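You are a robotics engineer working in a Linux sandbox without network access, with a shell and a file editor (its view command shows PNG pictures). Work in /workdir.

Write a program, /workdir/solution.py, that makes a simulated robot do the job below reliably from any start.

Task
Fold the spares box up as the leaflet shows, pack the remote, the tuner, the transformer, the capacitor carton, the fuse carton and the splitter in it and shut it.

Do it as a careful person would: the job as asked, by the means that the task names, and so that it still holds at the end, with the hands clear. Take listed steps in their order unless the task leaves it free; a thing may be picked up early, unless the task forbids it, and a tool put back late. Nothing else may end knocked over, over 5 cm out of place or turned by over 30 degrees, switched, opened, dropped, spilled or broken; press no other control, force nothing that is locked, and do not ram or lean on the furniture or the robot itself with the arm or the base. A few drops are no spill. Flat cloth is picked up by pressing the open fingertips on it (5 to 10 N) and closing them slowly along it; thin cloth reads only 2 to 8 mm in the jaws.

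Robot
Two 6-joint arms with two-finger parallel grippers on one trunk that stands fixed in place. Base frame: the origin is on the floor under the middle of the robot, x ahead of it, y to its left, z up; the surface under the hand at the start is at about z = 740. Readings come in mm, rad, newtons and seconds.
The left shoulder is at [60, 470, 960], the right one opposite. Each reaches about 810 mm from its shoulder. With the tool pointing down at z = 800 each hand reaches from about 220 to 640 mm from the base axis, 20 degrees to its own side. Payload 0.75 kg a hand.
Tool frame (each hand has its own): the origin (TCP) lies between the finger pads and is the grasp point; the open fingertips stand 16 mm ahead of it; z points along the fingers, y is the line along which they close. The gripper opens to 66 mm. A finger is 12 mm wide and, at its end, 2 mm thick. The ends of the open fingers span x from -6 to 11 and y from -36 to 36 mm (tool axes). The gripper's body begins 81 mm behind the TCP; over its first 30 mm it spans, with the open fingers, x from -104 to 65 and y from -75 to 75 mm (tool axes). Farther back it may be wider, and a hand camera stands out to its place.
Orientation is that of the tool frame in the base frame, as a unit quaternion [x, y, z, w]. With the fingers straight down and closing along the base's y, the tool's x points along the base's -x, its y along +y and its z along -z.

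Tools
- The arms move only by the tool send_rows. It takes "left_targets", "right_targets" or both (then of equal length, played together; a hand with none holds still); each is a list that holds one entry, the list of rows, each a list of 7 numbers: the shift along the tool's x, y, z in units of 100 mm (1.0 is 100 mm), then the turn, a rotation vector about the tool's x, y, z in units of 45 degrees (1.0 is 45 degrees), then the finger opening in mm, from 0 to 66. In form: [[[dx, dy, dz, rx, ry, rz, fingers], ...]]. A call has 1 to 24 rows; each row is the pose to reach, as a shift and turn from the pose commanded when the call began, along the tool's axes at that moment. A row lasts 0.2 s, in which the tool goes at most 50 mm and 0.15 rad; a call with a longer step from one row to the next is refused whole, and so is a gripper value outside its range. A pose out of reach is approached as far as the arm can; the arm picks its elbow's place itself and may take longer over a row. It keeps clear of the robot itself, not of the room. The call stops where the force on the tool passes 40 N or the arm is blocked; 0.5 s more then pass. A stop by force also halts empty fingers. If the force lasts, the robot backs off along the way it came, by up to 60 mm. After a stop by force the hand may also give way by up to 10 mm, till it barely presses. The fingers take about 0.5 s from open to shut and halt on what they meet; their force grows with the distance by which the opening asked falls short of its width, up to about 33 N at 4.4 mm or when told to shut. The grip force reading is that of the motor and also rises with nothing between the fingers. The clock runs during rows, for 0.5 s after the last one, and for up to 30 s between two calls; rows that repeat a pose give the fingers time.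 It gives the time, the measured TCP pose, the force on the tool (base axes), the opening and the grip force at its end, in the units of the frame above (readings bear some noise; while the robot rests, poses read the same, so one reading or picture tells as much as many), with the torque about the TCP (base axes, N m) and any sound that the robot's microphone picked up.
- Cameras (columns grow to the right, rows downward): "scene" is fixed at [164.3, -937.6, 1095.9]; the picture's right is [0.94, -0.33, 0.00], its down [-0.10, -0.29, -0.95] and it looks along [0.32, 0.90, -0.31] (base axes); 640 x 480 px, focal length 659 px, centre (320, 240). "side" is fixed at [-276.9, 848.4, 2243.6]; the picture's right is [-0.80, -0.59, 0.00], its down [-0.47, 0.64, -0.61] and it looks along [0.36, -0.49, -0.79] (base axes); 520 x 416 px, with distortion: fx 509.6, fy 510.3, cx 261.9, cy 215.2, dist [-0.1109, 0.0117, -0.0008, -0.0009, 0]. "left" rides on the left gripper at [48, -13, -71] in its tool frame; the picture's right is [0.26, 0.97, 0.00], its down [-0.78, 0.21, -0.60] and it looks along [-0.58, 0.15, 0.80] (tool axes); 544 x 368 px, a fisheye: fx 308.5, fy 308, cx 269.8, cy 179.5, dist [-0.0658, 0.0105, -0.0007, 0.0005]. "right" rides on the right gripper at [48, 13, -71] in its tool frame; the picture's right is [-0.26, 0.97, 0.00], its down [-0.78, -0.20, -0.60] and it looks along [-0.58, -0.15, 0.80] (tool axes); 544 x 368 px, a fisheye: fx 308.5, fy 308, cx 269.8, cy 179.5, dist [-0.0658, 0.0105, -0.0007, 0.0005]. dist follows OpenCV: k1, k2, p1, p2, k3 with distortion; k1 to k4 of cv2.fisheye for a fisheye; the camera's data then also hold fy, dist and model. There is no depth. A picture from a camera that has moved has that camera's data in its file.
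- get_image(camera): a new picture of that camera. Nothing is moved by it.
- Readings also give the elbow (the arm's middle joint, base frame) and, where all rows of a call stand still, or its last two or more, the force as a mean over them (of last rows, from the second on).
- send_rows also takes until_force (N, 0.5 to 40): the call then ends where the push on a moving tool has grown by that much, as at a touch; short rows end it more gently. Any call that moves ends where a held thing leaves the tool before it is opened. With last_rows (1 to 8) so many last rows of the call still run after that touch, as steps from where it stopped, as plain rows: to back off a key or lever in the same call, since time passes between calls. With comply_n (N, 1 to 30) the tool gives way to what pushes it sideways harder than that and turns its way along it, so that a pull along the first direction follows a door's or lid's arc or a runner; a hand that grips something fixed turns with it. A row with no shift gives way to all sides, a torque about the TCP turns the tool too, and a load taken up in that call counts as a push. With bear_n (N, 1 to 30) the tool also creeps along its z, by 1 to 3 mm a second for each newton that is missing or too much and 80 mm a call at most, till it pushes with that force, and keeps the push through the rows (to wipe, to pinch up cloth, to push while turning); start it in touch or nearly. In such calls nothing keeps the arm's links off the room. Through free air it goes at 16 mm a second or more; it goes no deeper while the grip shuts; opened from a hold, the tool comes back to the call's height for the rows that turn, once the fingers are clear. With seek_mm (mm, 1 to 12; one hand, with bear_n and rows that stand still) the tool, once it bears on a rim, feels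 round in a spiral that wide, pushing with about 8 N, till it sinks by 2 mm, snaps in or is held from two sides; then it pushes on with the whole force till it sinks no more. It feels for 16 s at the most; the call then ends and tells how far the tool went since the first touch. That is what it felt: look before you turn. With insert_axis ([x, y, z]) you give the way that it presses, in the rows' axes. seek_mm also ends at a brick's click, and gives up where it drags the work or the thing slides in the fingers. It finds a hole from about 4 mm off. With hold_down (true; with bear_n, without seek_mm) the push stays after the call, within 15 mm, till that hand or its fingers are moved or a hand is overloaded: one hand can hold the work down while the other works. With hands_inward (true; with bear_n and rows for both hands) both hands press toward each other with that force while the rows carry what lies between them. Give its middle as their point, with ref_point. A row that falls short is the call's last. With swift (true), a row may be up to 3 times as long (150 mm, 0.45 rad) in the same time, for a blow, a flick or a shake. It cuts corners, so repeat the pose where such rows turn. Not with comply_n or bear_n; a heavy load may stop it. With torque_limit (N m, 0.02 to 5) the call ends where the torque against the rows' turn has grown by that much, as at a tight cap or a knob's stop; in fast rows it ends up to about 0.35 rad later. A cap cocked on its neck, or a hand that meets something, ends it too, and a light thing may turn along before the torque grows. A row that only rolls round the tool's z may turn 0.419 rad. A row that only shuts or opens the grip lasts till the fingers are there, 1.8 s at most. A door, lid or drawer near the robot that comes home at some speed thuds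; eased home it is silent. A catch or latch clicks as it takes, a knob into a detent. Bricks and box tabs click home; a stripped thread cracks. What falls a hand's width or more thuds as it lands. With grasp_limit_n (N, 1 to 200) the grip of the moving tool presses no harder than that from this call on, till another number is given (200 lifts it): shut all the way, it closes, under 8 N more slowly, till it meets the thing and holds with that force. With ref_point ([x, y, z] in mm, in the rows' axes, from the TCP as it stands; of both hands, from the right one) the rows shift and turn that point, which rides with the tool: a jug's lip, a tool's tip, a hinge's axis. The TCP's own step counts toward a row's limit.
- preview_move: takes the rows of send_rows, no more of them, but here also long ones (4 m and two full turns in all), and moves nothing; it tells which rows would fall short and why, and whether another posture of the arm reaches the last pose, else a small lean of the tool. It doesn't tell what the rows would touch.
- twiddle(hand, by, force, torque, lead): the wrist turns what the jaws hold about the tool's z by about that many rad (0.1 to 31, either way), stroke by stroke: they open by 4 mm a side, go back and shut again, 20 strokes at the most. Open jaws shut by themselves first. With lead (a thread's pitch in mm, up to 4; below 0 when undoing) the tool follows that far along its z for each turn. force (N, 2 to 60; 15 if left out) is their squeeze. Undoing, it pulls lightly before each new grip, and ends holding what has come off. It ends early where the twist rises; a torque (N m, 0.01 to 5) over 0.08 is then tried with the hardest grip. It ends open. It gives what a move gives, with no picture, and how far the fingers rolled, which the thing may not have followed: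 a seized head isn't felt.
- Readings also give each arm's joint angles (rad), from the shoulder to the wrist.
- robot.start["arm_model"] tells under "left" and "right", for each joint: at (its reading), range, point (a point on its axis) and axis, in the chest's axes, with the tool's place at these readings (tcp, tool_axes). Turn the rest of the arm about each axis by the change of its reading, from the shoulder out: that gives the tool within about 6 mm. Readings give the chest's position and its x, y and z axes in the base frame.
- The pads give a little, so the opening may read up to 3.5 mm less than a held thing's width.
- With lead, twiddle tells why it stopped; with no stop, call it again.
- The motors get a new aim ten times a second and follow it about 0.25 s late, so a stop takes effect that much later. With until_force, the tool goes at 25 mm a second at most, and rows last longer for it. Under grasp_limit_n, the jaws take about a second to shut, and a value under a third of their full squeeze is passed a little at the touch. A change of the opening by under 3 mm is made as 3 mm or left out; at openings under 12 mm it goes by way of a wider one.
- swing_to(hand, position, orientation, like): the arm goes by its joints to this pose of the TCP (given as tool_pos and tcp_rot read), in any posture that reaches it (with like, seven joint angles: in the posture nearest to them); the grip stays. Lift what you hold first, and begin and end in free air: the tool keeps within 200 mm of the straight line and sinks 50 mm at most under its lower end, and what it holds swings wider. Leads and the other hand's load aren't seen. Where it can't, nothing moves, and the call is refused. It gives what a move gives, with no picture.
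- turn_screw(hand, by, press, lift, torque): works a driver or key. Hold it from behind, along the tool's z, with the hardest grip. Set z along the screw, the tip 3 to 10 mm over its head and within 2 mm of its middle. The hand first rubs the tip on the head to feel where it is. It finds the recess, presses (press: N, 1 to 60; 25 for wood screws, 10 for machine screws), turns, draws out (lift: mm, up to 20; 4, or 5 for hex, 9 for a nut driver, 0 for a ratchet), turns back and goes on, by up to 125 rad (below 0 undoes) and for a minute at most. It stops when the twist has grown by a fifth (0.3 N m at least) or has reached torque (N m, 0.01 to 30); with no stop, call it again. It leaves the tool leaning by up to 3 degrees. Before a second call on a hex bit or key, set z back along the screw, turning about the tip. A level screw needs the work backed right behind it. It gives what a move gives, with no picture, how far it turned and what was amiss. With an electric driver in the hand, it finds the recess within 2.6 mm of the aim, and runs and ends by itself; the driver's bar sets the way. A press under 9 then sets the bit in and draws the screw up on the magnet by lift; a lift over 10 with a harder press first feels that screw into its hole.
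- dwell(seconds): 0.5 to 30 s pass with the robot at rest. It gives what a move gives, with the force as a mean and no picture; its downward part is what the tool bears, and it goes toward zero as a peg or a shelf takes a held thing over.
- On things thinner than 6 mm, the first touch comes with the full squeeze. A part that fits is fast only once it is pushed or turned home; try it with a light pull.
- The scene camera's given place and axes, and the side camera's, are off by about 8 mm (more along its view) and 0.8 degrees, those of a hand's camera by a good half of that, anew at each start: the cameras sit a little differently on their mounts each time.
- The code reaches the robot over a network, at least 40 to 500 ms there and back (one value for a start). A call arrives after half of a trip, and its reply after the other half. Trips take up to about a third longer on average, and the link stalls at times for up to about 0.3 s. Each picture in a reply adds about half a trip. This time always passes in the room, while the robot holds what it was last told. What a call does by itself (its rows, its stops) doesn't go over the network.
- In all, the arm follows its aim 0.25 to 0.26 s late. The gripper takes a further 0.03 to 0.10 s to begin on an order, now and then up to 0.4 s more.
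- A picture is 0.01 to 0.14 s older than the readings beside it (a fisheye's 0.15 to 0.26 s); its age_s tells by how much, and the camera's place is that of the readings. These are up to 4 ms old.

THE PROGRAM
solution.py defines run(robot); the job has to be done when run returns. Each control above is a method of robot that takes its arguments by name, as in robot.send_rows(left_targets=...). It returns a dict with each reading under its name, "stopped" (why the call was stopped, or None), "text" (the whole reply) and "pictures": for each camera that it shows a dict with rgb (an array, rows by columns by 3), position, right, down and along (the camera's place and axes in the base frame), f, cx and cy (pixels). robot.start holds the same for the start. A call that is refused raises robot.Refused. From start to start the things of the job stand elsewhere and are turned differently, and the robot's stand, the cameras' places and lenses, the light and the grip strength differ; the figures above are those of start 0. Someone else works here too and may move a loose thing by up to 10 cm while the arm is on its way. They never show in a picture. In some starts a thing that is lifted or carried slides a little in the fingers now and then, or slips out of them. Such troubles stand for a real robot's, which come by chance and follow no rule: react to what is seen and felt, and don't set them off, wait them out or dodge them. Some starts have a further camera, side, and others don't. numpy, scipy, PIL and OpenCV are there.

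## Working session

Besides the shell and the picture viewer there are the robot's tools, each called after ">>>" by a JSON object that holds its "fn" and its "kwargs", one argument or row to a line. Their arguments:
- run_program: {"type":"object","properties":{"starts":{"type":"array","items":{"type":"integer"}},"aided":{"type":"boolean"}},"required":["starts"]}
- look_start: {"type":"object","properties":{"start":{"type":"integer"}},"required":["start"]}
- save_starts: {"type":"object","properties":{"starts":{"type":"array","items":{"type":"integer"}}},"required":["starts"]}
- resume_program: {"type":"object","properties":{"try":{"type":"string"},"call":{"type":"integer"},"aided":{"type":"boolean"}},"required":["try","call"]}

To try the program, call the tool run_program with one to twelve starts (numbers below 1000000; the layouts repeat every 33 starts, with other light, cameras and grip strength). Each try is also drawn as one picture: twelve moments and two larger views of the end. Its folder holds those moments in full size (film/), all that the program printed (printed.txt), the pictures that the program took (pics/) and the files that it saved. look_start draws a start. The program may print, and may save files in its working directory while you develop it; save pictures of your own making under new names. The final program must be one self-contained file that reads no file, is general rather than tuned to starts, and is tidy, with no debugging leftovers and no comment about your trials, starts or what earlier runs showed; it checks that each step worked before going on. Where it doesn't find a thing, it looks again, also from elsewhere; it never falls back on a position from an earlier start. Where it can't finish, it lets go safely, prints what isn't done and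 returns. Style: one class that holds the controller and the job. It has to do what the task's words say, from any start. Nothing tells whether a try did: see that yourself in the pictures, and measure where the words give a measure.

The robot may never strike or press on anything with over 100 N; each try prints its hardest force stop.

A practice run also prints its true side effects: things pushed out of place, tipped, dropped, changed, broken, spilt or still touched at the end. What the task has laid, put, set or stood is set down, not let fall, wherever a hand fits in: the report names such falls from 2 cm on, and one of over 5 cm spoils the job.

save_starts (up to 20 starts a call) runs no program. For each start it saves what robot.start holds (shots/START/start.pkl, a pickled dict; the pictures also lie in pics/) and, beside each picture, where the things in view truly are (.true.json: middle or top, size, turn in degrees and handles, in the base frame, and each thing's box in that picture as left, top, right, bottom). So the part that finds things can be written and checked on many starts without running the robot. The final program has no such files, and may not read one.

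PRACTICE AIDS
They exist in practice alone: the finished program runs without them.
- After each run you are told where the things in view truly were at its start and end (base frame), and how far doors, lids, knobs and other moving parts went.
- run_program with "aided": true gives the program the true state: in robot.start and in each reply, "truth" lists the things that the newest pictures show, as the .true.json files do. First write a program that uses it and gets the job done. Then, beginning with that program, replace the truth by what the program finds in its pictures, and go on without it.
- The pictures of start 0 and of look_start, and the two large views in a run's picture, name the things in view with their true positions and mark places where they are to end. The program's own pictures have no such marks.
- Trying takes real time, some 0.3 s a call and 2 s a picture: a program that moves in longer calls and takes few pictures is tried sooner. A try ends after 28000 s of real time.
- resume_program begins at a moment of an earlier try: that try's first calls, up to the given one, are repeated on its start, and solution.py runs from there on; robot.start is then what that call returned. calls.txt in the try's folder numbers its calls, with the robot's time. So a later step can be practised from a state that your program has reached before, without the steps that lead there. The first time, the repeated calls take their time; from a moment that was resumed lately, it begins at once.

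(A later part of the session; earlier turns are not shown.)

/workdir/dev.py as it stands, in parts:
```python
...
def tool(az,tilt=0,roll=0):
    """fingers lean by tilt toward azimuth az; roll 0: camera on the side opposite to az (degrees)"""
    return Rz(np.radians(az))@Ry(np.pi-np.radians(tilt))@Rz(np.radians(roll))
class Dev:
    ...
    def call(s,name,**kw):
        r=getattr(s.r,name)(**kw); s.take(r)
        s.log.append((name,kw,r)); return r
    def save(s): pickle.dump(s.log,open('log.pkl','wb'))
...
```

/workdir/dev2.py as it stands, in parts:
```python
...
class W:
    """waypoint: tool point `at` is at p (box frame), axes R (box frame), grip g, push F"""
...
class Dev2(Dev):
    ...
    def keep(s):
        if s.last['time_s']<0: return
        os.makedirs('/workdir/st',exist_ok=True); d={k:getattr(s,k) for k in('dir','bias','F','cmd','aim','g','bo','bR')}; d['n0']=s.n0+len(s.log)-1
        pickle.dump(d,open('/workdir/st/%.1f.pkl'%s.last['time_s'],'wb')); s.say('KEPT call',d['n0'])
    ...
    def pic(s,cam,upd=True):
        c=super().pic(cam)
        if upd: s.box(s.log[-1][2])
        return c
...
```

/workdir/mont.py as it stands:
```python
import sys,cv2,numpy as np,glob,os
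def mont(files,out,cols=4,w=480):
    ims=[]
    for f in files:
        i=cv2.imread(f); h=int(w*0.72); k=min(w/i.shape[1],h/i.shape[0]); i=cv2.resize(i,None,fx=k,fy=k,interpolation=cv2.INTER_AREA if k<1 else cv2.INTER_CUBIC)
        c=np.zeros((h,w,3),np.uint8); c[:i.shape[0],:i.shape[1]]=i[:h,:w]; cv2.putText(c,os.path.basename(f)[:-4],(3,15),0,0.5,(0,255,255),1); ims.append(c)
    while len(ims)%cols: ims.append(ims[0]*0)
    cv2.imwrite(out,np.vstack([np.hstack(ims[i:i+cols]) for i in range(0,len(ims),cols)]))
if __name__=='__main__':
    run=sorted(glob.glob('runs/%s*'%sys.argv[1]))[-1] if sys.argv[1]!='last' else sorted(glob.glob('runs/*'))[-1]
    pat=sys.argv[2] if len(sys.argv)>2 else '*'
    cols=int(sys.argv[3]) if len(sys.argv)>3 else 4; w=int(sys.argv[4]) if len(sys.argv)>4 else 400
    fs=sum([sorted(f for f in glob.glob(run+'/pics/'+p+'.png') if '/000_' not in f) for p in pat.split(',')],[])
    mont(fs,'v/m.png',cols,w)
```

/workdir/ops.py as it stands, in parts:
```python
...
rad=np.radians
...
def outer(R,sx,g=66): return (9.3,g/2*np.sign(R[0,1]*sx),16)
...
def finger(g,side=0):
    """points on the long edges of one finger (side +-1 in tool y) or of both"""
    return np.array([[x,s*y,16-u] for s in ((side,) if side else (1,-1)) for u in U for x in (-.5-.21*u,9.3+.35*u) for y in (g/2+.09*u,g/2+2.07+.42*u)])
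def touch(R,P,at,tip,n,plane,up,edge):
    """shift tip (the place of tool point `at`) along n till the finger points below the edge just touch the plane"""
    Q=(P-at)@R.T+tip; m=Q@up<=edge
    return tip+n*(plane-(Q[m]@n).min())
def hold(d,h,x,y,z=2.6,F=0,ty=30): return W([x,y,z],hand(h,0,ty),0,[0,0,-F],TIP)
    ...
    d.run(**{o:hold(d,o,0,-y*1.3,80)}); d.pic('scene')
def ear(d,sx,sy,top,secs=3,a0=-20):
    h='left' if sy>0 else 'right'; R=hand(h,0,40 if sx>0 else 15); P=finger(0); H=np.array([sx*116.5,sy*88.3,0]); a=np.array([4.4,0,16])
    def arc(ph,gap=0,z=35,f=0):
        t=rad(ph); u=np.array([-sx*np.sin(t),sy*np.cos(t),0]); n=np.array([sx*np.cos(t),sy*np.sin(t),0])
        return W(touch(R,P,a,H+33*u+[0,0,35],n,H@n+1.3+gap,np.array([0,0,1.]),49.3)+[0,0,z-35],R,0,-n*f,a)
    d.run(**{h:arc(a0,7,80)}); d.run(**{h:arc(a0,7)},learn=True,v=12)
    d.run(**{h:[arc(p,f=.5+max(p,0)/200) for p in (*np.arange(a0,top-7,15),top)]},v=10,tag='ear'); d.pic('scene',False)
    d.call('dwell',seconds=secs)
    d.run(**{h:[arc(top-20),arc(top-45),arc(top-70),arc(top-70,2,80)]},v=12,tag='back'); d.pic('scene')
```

```bash
cd /workdir && sed -i "s/R=hand(h,0,40 if sx>0 else 15); P=finger(0)/R=tool(70*SG[h],38) if sx>0 else hand(h,0,15); P=finger(0)/; s/a0=-20/a0=-10/" ops.py && python3 dry.py 0 99.1
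```

```text
dry ok, s: 114.19999999999996
```

>>> {"fn": "resume_program", "kwargs": {
  "try": "runs/020_start0",
  "call": 46,
  "aided": true
}}

```text
start 0: the program crashed; ended at 184 s after 38 calls; force stops 0; side effects: spares box is still touched; picture: runs/021_start0/film.png
truly, at the start (base frame, mm): spares box middle [394.0, -49.0, 741.0], turned -6.0 degrees; remote middle [394.0, 402.0, 749.0], turned -175.0 degrees; spares box inside top [394.0, -47.0, 743.0], turned -6.0 degrees; tuner middle [415.0, -426.0, 748.0], turned -163.0 degrees; transformer middle [597.0, 379.0, 756.0], turned -124.0 degrees; capacitor carton middle [445.0, -330.0, 755.0], turned 98.0 degrees; fuse carton middle [555.0, -458.0, 751.0], turned -68.0 degrees; splitter middle [327.0, -318.0, 750.0], turned 14.0 degrees; spares box inner wall middle [376.0, -218.0, 741.0], turned to 0.0 degrees (shut 90.0, open 0.0); spares box wall top middle [379.0, -191.0, 741.0], turned to -0.0 degrees (shut 90.0, open 0.0); spares box back wall middle [406.0, 66.0, 741.0], turned to -0.0 degrees (shut 90.0, open 0.0); spares box left back ear middle [266.0, 80.0, 741.0], turned to 0.0 degrees (shut 90.0, open 0.0); spares box front wall middle [382.0, -164.0, 741.0], turned to -0.0 degrees (shut 90.0, open 0.0); reflector screen middle [470.0, -563.0, 785.0], turned -90.0 degrees; spares box left side middle [254.0, -34.0, 741.0], turned to 0.0 degrees (shut 90.0, open 0.0); spares box right front ear middle [522.0, -180.0, 741.0], turned to -0.0 degrees (shut 90.0, open 0.0)
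truly, at the end (base frame, mm): spares box middle [431.0, -60.0, 741.0], turned -11.0 degrees; remote middle [394.0, 402.0, 749.0], turned -175.0 degrees; spares box inside top [432.0, -58.0, 743.0], turned -11.0 degrees; tuner middle [415.0, -426.0, 748.0], turned -163.0 degrees; transformer middle [597.0, 379.0, 756.0], turned -124.0 degrees; capacitor carton middle [445.0, -330.0, 755.0], turned 98.0 degrees; fuse carton middle [555.0, -458.0, 751.0], turned -68.0 degrees; splitter middle [327.0, -318.0, 750.0], turned 14.0 degrees; spares box front wall middle [410.0, -174.0, 742.0], turned to 0.6 degrees (shut 90.0, open 0.0); spares box left back ear middle [335.0, 75.0, 765.0], turned to 1.3 degrees (shut 90.0, open 0.0); spares box wall top middle [405.0, -201.0, 742.0], turned to -0.4 degrees (shut 90.0, open 0.0); spares box right front ear middle [509.0, -170.0, 773.0], turned to 79.4 degrees (shut 90.0, open 0.0); spares box inner wall middle [400.0, -227.0, 743.0], turned to 0.9 degrees (shut 90.0, open 0.0); spares box left front ear middle [292.0, -153.0, 765.0], turned to 0.2 degrees (shut 90.0, open 0.0); spares box left side middle [313.0, -38.0, 765.0], turned to 81.6 degrees (shut 90.0, open 0.0); spares box back wall middle [453.0, 54.0, 741.0], turned to -0.0 degrees (shut 90.0, open 0.0)
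truly, parts that move: spares box inner wall turns from 90 (shut) to 0 (open) degrees: 0 at the start, 0 to 1 on the way, 0.9 at the end; spares box wall top turns from 90 (shut) to 0 (open) degrees: -0 at the start, -0.4 to 0.7 on the way, -0.4 at the end; spares box back wall turns from 90 (shut) to 0 (open) degrees: -0 at the start, -0 to 11.9 on the way, -0 at the end; spares box left back ear turns from 90 (shut) to 0 (open) degrees: 0 at the start, -7.1 to 1.4 on the way, 1.3 at the end; spares box front wall turns from 90 (shut) to 0 (open) degrees: -0 at the start, -0 to 1.4 on the way, 0.6 at the end; spares box left side turns from 90 (shut) to 0 (open) degrees: 0 at the start, 0 to 137.9 on the way, 81.6 at the end; spares box right front ear turns from 90 (shut) to 0 (open) degrees: -0 at the start, -4 to 138.1 on the way, 79.4 at the end; spares box right side turns from 90 (shut) to 0 (open) degrees: 9.3 at the start, 9.3 to 136.4 on the way, 72.6 at the end
Traceback (most recent call last):
  File "solution.py", line 5, in run
    try: job(d)
         ~~~^^^
  File "solution.py", line 13, in job
    for sx in (-1,1): ear(d,sx,sy,150)
                      ~~~^^^^^^^^^^^^^
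  File "/workdir/ops.py", line 59, in ear
    d.run(**{h:arc(a0,7,80)}); d.run(**{h:arc(a0,7)},learn=True,v=12)
    ~~~~~^^^^^^^^^^^^^^^^^^^^
  File "/workdir/dev2.py", line 69, in run
    q=s.inv(h,p,R); s.dir[h]=np.clip(s.dir[h]+(q-q0)/.001,-1,1); q0=q; c,hw=band(h,q)
  File "/workdir/dev2.py", line 45, in inv
    if q is None: raise ValueError('reach %s %s'%(h,p))
                  ^^^^^^^^^^^^^^^^^^^^^^^^^^^^^^^^^^^^^
ValueError: reach left [606.9  28.5 835.3]
```

```bash
cd /workdir && W=170 ./lg | grep -E "pic|fold|ear|KEPT|stop|reach" && python3 mont.py last '*' 4 400
```

```text
50 fold l at [-84.1 48.3 20.2] err [-0.8 -1.7 -1.7] F [-7.5 1.6 9.7] g 65.9 
5 pic scene box=[427, -53, 741.0],-9,0 ls=136 lbe=-3 lfe=-3 rfe=-1
7 pic scene box=[427, -53, 741.0],-9,0 ls=138 lbe=-7 lfe=-7 rfe=-1
10 pic scene box=[421, -56, 741.0],-10,0 ls=82 lbe=-1 rfe=-1 lfe=-1 rs=80
KEPT call 56
62 ear r at [-92.9 -63.9 35.9] err [-1.1 0.6 0.9] F [-2.3 -2.6 1.7] g 0.0 
17 pic scene box=[425, -59, 741.0],-10,0 ls=121 lbe=-1 rbe=-1 Wt=1 rs=80
20 pic scene box=[426, -59, 741.0],-9,0 lfe=2 lbe=-1 ls=82 rbe=-1 rs=80
69 ear r at [96.3 -59.6 36.3] err [1.2 2.9 1.3] F [-2.9 -1.7 0.8] g 0.0 
24 pic scene box=[426, -60, 741.0],-9,0 rfe=137 rs=73 lbe=-1 rbe=-1 ls=82
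27 pic scene box=[426, -60, 741.0],-9,0 rfe=80 lbe=-1 rbe=-1 ls=82 rs=73
KEPT call 74
80 ear l at [-97. 63.5 34. ] err [-5.2 -1. -1. ] F [-4.4 3.4 2.1] g 0.0 
35 pic scene box=[431, -60, 741.0],-11,0 fW=1 lbe=1 ls=114 rfe=79 iW=1
38 pic scene box=[431, -60, 741.0],-11,0 fW=1 lbe=1 rfe=79 iW=1 ls=82
```

View /workdir/v/m.png

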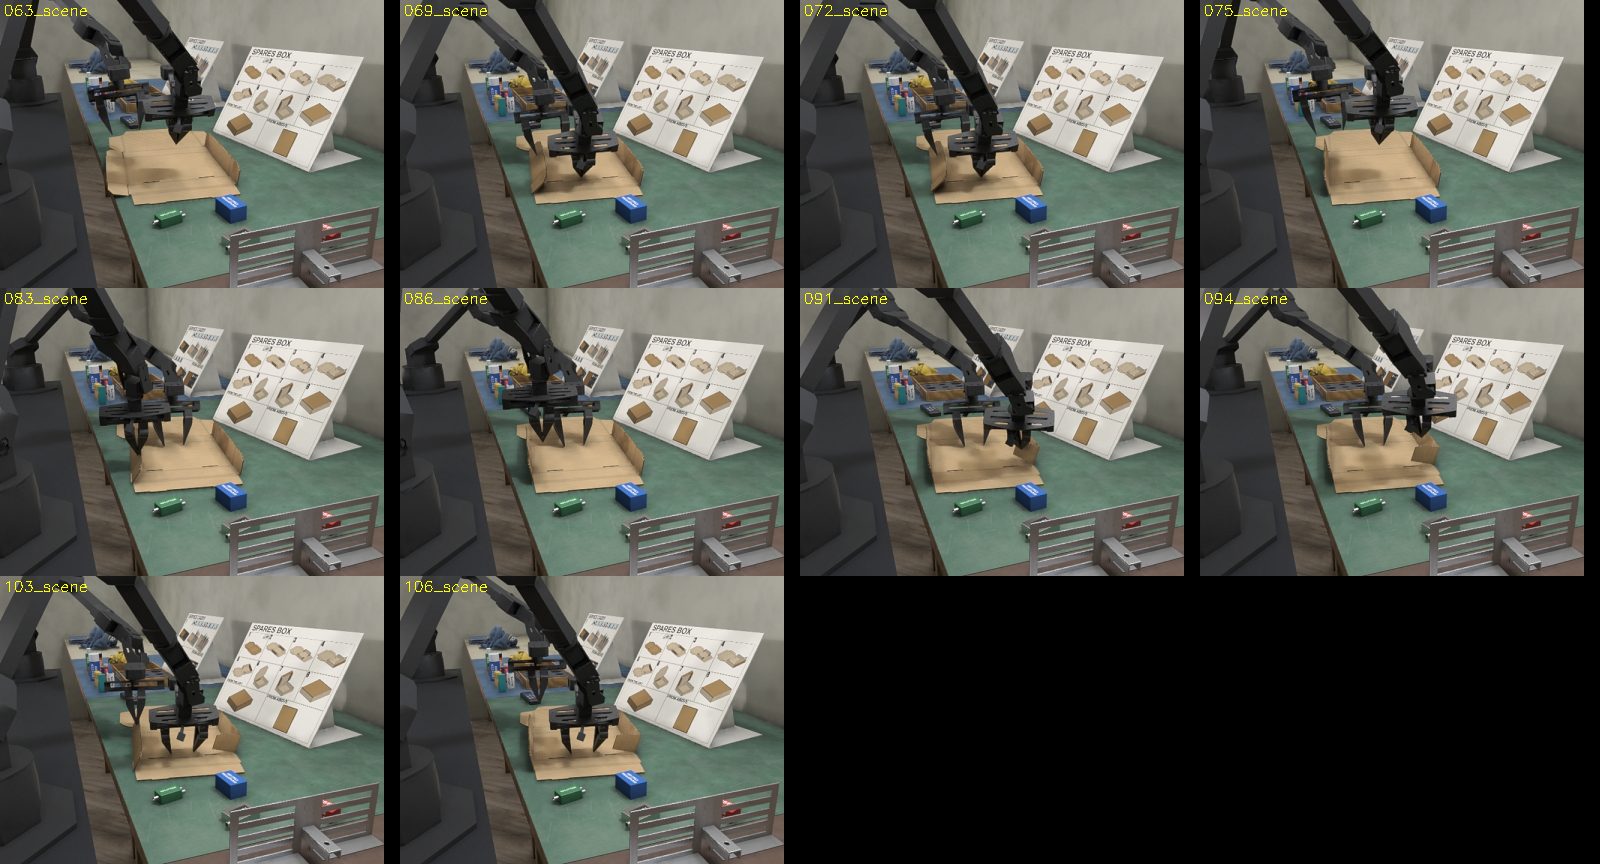

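```bash
cd /workdir
ls st; python3 - <<'E'
s=open('ops.py').read()
a=s.index("def ear(")
s=s[:a]+'''def ear(d,sx,sy,top,secs=3,a0=-8):
    h='left' if sy>0 else 'right'; o='left' if sy<0 else 'right'; H=np.array([sx*116.5,sy*88.3,0]); r=46 if sy<0 else 43
    def arc(ph,gap=0,dz=0,f=0):
        R=Ry(sx*rad(np.interp(ph,[30,130],[4,-4])))@tool(SG[h]*(90-sx*.25*max(ph,0)),32 if sx>0 else 25); a=outer(R,sx); a=(0,a[1],16); P=finger(66,np.sign(a[1]))
        t=rad(ph); u=np.array([-sx*np.sin(t),sy*np.cos(t),0]); n=np.array([sx*np.cos(t),sy*np.sin(t),0]); z=14+9*np.sin(t)
        return W(touch(R,P,a,H+r*u+[0,0,z],n,H@n+1.3+gap,np.array([0,0,1.]),40)+[0,0,dz],R,66,-n*f,a)
    hd=lambda z,F=0:hold(d,o,-sx*25,-sy*70,z,F)
    d.run(**{h:arc(a0,12,65),o:hd(80)}); d.run(**{h:arc(a0,8),o:hd(15)},learn=True,v=12); d.run(**{o:hd(2.6,18)},v=5)
    for L in ((a0,7,22,37,52),(*np.arange(67,top-7,15),top)):
        d.run(**{h:[arc(p,f=1+max(p,0)/100) for p in L]},v=10,tag='ear'); d.pic('scene',False)
    d.call('dwell',seconds=secs); d.pic('scene',False)
    d.run(**{h:[arc(top-20),arc(top-45),arc(top-70),arc(top-70,4,60)]},v=12,tag='back'); d.run(**{o:hd(80)}); d.pic('scene')
def shift(d,x,y,yaw,F=7):
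    def P(z,f=0): return dict(left=hold(d,'left',0,200,z,f,15),right=hold(d,'right',0,-40,z,f,15))
    d.run(**P(80)); d.run(**P(15),learn=True); d.run(**P(2.6,F),v=5)
    d.bo=np.array([x,y,740.]); d.bR=Rz(rad(yaw))
    d.run(**P(2.6,F),v=8,tag='drag'); d.run(**P(80)); d.pic('scene')
'''
open('ops.py','w').write(s)
E
cat > solution.py <<'E'
import sys; sys.path.insert(0,'/workdir')
from ops import *
def run(robot):
    d=Dev2(robot)
    try: job(d)
    finally: d.save()
def job(d):
    shift(d,400,-50,0); d.keep()
    for sy in (-1,1):
        for sx in (-1,1): ear(d,sx,sy,155)
        d.keep()
E
grep -n "^5[5-7] " runs/021_start0/calls.txt
```

```text
10.6.pkl
123.2.pkl
162.6.pkl
30.6.pkl
49.4.pkl
74.4.pkl
99.1.pkl
55:55 123.2 s send_rows
56:56 123.6 s get_image
57:57 125.7 s send_rows
```

```bash
cd /workdir; ls; cat solution.py
```

```text
__pycache__
cal0.py
cam.py
dev.py
dev2.py
dry.py
fing.py
fit0.py
kin.py
kp0.py
lag0.py
lag1.py
lag2.py
lay.py
lg
mont.py
ops.py
parts.py
pics
runs
shots
solution.py
st
start0
top.py
v
import sys; sys.path.insert(0,'/workdir')
from ops import *
def run(robot):
    d=Dev2(robot)
    try: job(d)
    finally: d.save()
def job(d):
    shift(d,400,-50,0); d.keep()
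    for sy in (-1,1):
        for sx in (-1,1): ear(d,sx,sy,155)
        d.keep()
```

```bash
cd /workdir; cat ops.py; cat dev2.py
```

```text
from dev2 import *
rad=np.radians
def hand(h,lx=0,ly=0):
    """closing along X, camera toward the own shoulder; lean ly along the arm's heading, then lx toward +X"""
    return Ry(-rad(lx))@tool(90*SG[h],ly)
def outer(R,sx,g=66): return (9.3,g/2*np.sign(R[0,1]*sx),16)
TIP=(9.3,0,16)
def drag(d,x,y,yaw,F=6):
    RL,RR=hand('left',0,10),hand('right',0,10)
    def P(z,f=0): return dict(left=W([0,230,z],RL,0,[0,0,-f],TIP),right=W([0,-40,z],RR,0,[0,0,-f],TIP))
    d.run(**P(60)); d.run(**P(15),learn=True); d.run(**P(2.6,F),v=5)
    d.bo=np.array([x,y,740.]); d.bR=Rz(rad(yaw))
    d.run(**P(2.6,F),v=8,tag='drag'); d.run(**P(70)); d.pic('scene')
def plank(d,sx,y,N,top,under=0):
    """side sx is held down, the opposite edge is lifted"""
    h,o=('right','left') if sx>0 else ('left','right'); ty={'left':30,'right':35}
    RH=hand(h,0,ty[h]); RO=hand(o,5*sx,ty[o]); a=outer(RO,-sx)
    def lift(psi,r=281,z=0,n=N,fz=0):
        T=Ry(sx*rad(psi)); return W(np.array([sx*116.5,y,1.3])+T@[-sx*r,0,z-1.3],Ry(sx*rad(psi)*.5)@RO,66,T@[sx*n,0,-fz],a)
    hold=lambda z,f=0:W([sx*137,y,z],RH,0,[0,0,-f],TIP)
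    d.run(**{h:hold(70),o:lift(0,287,70,0)}); d.run(**{h:hold(15),o:lift(0,287,15,0)},learn=True)
    d.run(**{h:hold(2.6,18),o:lift(0,286,under,0,4*(under==0))},v=5,tag='down')
    d.run(**{o:[lift(0,281,under,0,4*(under==0)),lift(0,281,under,N,4*(under==0))]},v=4,tag='engage')
    up=[lift(p,z=under) for p in (0,1,3,6,*np.arange(12,top+1,6))]
    d.run(**{o:up},v=35,tag='up'); d.pic('scene',False)
    d.call('dwell',seconds=3)
    d.run(**{o:up[::-1][1:-1]+[lift(.5,287,under,0)]},v=35,tag='lower')
    d.run(**{h:hold(70),o:lift(0,290,70,0)}); d.pic('scene')
U=np.arange(0,61,1.)
def finger(g,side=0):
    """points on the long edges of one finger (side +-1 in tool y) or of both"""
    return np.array([[x,s*y,16-u] for s in ((side,) if side else (1,-1)) for u in U for x in (-.5-.21*u,9.3+.35*u) for y in (g/2+.09*u,g/2+2.07+.42*u)])
def touch(R,P,at,tip,n,plane,up,edge):
    """shift tip (the place of tool point `at`) along n till the finger points below the edge just touch the plane"""
    Q=(P-at)@R.T+tip; m=Q@up<=edge
    return tip+n*(plane-(Q[m]@n).min())
def hold(d,h,x,y,z=2.6,F=0,ty=30): return W([x,y,z],hand(h,0,ty),0,[0,0,-F],TIP)
def side(d,sx,a0,top=146,F=6,secs=8):
    h,o=('right','left') if sx>0 else ('left','right'); y=-50*sx
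    R=hand(h,-5*sx,35 if sx>0 else 20); a=outer(R,sx); P=finger(66,np.sign(a[1])); H=np.array([sx*116.5,y,1.3])
    def arc(th,f=0,gap=0):
        t=rad(th); u=np.array([sx*np.cos(t),0,np.sin(t)]); n=np.array([sx*np.sin(t),0,-np.cos(t)])
        if th<=100:
            e=H+48*u+1.3*n; dz=min(np.interp(th,[60,100],[16,9]),e[2]); p=e-[sx*(dz*np.tan(rad(10))-gap),0,dz]; N=-n if th>65 else unit(-n-np.interp(th,[20,70],[5,0])*u)
        else: p=H+39*u+1.3*n; N=-n
        return W(p,R,66,N*f,a)
    out=lambda z:W([sx*171,y,z],R,66,at=a)
    d.run(**{h:out(70),o:hold(d,o,0,-y*1.3,70)}); d.run(**{h:out(15),o:hold(d,o,0,-y*1.3,15)},learn=True)
    d.run(**{h:out(0),o:hold(d,o,0,-y*1.3,F=18)},v=5,tag='down')
    d.run(**{h:[arc(a0),arc(a0,6)]+[arc(t,max(2+t/70,8-t/12)) for t in np.arange(20,top-9,10)]+[arc(top,F)]},v=10,tag='fold'); d.pic('scene',False)
    d.call('dwell',seconds=secs); d.pic('scene',False)
    d.run(**{h:[arc(t) for t in (130,110,90)]+[W([sx*135,y,45],R,66,at=a),W([sx*135,y,80],R,66,at=a)]},v=12,tag='back')
    d.run(**{o:hold(d,o,0,-y*1.3,80)}); d.pic('scene')
def ear(d,sx,sy,top,secs=3,a0=-8):
    h='left' if sy>0 else 'right'; o='left' if sy<0 else 'right'; H=np.array([sx*116.5,sy*88.3,0]); r=46 if sy<0 else 43
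    def arc(ph,gap=0,dz=0,f=0):
        R=Ry(sx*rad(np.interp(ph,[30,130],[4,-4])))@tool(SG[h]*(90-sx*.25*max(ph,0)),32 if sx>0 else 25); a=outer(R,sx); a=(0,a[1],16); P=finger(66,np.sign(a[1]))
        t=rad(ph); u=np.array([-sx*np.sin(t),sy*np.cos(t),0]); n=np.array([sx*np.cos(t),sy*np.sin(t),0]); z=14+9*np.sin(t)
        return W(touch(R,P,a,H+r*u+[0,0,z],n,H@n+1.3+gap,np.array([0,0,1.]),40)+[0,0,dz],R,66,-n*f,a)
    hd=lambda z,F=0:hold(d,o,-sx*25,-sy*70,z,F)
    d.run(**{h:arc(a0,12,65),o:hd(80)}); d.run(**{h:arc(a0,8),o:hd(15)},learn=True,v=12); d.run(**{o:hd(2.6,18)},v=5)
    for L in ((a0,7,22,37,52),(*np.arange(67,top-7,15),top)):
        d.run(**{h:[arc(p,f=1+max(p,0)/100) for p in L]},v=10,tag='ear'); d.pic('scene',False)
    d.call('dwell',seconds=secs); d.pic('scene',False)
    d.run(**{h:[arc(top-20),arc(top-45),arc(top-70),arc(top-70,4,60)]},v=12,tag='back'); d.run(**{o:hd(80)}); d.pic('scene')
def shift(d,x,y,yaw,F=7):
    def P(z,f=0): return dict(left=hold(d,'left',0,200,z,f,15),right=hold(d,'right',0,-40,z,f,15))
    d.run(**P(80)); d.run(**P(15),learn=True); d.run(**P(2.6,F),v=5)
    d.bo=np.array([x,y,740.]); d.bR=Rz(rad(yaw))
    d.run(**P(2.6,F),v=8,tag='drag'); d.run(**P(80)); d.pic('scene')
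import numpy as np, pickle, time, os, sys
from dev import *
KP=np.array([92,300,190,55,100,15.])
def jac(h,q):
    p,R=fk(h,q); J=np.zeros((6,6))
    for k in range(6):
        p2,R2=fk(h,q+np.eye(6)[k]*1e-5); J[:3,k]=(p2-p)/1e-2; J[3:,k]=rv(R2@R.T)/1e-5
    return J
def band(h,q):
    p,R,e,w=fk(h,q,True); u=Rz(SG[h]*q[0])[:,0]; a,b,c=(e-sh(h))@u/300,(w-e)@u/300,(p-w)@u/300
    g1=a+.65*b+.2*c; g2=b+.3*c
    return np.array([0,-18.8*g1,-5.5*g2,0,-8.6*c,0])/1e3,np.array([4.4,2.6+8.3*abs(g1),4.5+4.4*abs(g2),2.7,2.2,5.2])/1e3
def axes(z,y):
    z=unit(z); y=np.array(y,float); y=unit(y-z*(y@z)); return np.c_[np.cross(y,z),y,z]
CAL0={'left':(np.radians([1.2,.8,-1.1,-3.6,.9,-.7]),np.array([-.2,-2.3,0])),'right':(np.radians([.4,.8,-1.2,-2.9,3.4,2.1]),np.array([5.1,5.7,0]))}
class W:
    """waypoint: tool point `at` is at p (box frame), axes R (box frame), grip g, push F"""
    def __init__(s,p=None,R=None,g=None,F=(0,0,0),at=(4.4,0,16)): s.p,s.R,s.g,s.F,s.at=p,R,g,np.array(F,float),np.array(at,float)
class Dev2(Dev):
    def __init__(s,robot,cal=CAL0):
        super().__init__(robot); s.cal=cal
        if robot.start['time_s']>0:
            t=robot.start['time_s']; f=max((float(f[:-4]),f) for f in os.listdir('/workdir/st') if float(f[:-4])<=t+.01)[1]; s.say('state',f,t)
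            s.__dict__.update(pickle.load(open('/workdir/st/'+f,'rb'))); return
        s.dir={h:np.zeros(6) for h in SG}; s.bias={h:np.zeros(6) for h in SG}; s.F={h:np.zeros(3) for h in SG}; s.n0=0
        s.cmd={h:(s.p[h]+[2,0,9],tool(0)) for h in SG}; s.aim={h:s.true(h) for h in SG}
        s.box(robot.start)
    def keep(s):
        if s.last['time_s']<0: return
        os.makedirs('/workdir/st',exist_ok=True); d={k:getattr(s,k) for k in('dir','bias','F','cmd','aim','g','bo','bR')}; d['n0']=s.n0+len(s.log)-1
        pickle.dump(d,open('/workdir/st/%.1f.pkl'%s.last['time_s'],'wb')); s.say('KEPT call',d['n0'])
    def box(s,r):
        for t in r.get('truth',[]):
            if t['name']=='spares box': s.bo=np.r_[t['centre'][:2],740]; s.bR=Rz(np.radians(t['yaw']))
    def pic(s,cam,upd=True):
        c=super().pic(cam)
        if upd: s.box(s.log[-1][2])
        return c
    def true(s,h,q=None):
        p,R=fk(h,(s.q[h] if q is None else q)+s.cal[h][0]); return p+s.cal[h][1],R
    def tip(s,h,at=(4.4,0,16)):
        p,R=s.true(h); return s.bR.T@(p+R@at-s.bo)
    def inv(s,h,p,R):
        q=ik(h,p-s.cal[h][1],R)
        if q is None: raise ValueError('reach %s %s'%(h,p))
        q=q-s.cal[h][0]
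        if (q<LO).any() or (q>HI).any(): raise ValueError('limit %s %s %s'%(h,p,q.round(2).tolist()))
        return q
    def run(s,left=None,right=None,v=25,w=0.11,hold=0,tag='',learn=False,**kw):
        paths={h:(x if isinstance(x,list) else [x]) for h,x in (('left',left),('right',right)) if x is not None}
        n=max(map(len,paths.values())); rows={h:[] for h in paths}; cur={h:(*s.aim[h],s.g[h],s.F[h]) for h in paths}
        for i in range(n):
            nx={}; at={}
            for h in paths:
                e=paths[h][min(i,len(paths[h])-1)]; R=cur[h][1] if e.R is None else s.bR@e.R; at[h]=e.at
                p=cur[h][0]+cur[h][1]@e.at if e.p is None else s.bo+s.bR@np.array(e.p,float)
                nx[h]=(p-R@e.at,R,cur[h][2] if e.g is None else e.g,s.bR@e.F)
            k=max(1,int(np.ceil(max(max(np.linalg.norm(nx[h][0]-cur[h][0])/v,np.linalg.norm(rv(cur[h][1].T@nx[h][1]))/w) for h in paths)-1e-6)))
            for h in paths:
                (p0,R0,g0,F0),(p1,R1,g1,F1)=cur[h],nx[h]; d=rv(R0.T@R1); a,b=p0+R0@at[h],p1+R1@at[h]
                for j in range(1,k+1):
                    u=j/k; R=R0@mat(d*u); rows[h].append((a+(b-a)*u-R@at[h],R,g1,F0+(F1-F0)*u))
            cur=nx
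        for h in paths: rows[h]+=[rows[h][-1]]*hold
        cm={}
        for h in paths:
            q0=s.inv(h,*s.aim[h]); out=[]
            for p,R,g,F in rows[h]:
                q=s.inv(h,p,R); s.dir[h]=np.clip(s.dir[h]+(q-q0)/.001,-1,1); q0=q; c,hw=band(h,q)
                qc=q+c+s.bias[h]+hw*s.dir[h]+(jac(h,q)[:3].T@F/KP if F.any() else 0); out.append((*fk(h,qc),g,p,R,F,q,qc))
            cm[h]=out
        full={h:[] for h in paths}; prev={h:s.cmd[h] for h in paths}; lim=3 if kw.get('swift') else 1
        for i in range(len(out)):
            k=int(max(max(np.linalg.norm(cm[h][i][0]-prev[h][0])/48,np.linalg.norm(rv(prev[h][1].T@cm[h][i][1]))/.145) for h in paths)/lim)+1
            for h in paths:
                e=cm[h][i]; d=rv(prev[h][1].T@e[1])
                for j in range(1,k+1): full[h].append((prev[h][0]+(e[0]-prev[h][0])*j/k,prev[h][1]@mat(d*j/k),*e[2:]))
                prev[h]=e[:2]
        for a in range(0,len(full[h]),24):
            arg={}; end={}
            for h in paths:
                p0,R0=s.cmd[h]; out=[]
                for pc,Rc,g,p,R,F,q,qc in full[h][a:a+24]:
                    out.append([*map(float,R0.T@(pc-p0)/100),*map(float,rv(R0.T@Rc)/(np.pi/4)),float(g)])
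                arg[h+'_targets']=[out]; s.cmd[h]=(pc,Rc); s.aim[h]=(p,R); s.g[h]=g; s.F[h]=F; end[h]=(q,qc)
            r=s.call('send_rows',**arg,**kw)
            odd=[k+': '+str(r[k]) for k in r if k not in s.r.start and 'mean force' not in k and 'allow a turn' not in k and 'stops so' not in k]
            for h in paths:
                q,qc=end[h]; p,R=s.aim[h]; pt,Rt=s.true(h); a_=at[h]; s.log[-1][2]['qc_'+h]=qc
                s.say(s.n0+len(s.log)-1,tag,h[0],'at',s.tip(h,a_),'err',s.bR.T@(pt+Rt@a_-p-R@a_),'F',s.bR.T@np.array(r[h+'_wrist_force']),'g',r[h+'_opening'],(r['stopped'] or '')[:70],*odd); odd=[]
                if r['stopped'] or any(k.startswith(h+' hand out') for k in r):
                    s.cmd[h]=(s.p[h].copy(),s.R[h].copy()); s.aim[h]=s.true(h); s.F[h]=np.zeros(3)
                elif learn: s.bias[h]+=q-s.q[h]
            if r['stopped']: break
        return r
    def ang(s,name):
        return s.truth['spares box '+name]['now']
def lean(x,y,close):
    """fingers point down, leaning by x, y degrees toward box +X, +Y; close: direction of tool y"""
    return axes([np.tan(np.radians(x)),np.tan(np.radians(y)),-1],close)
```

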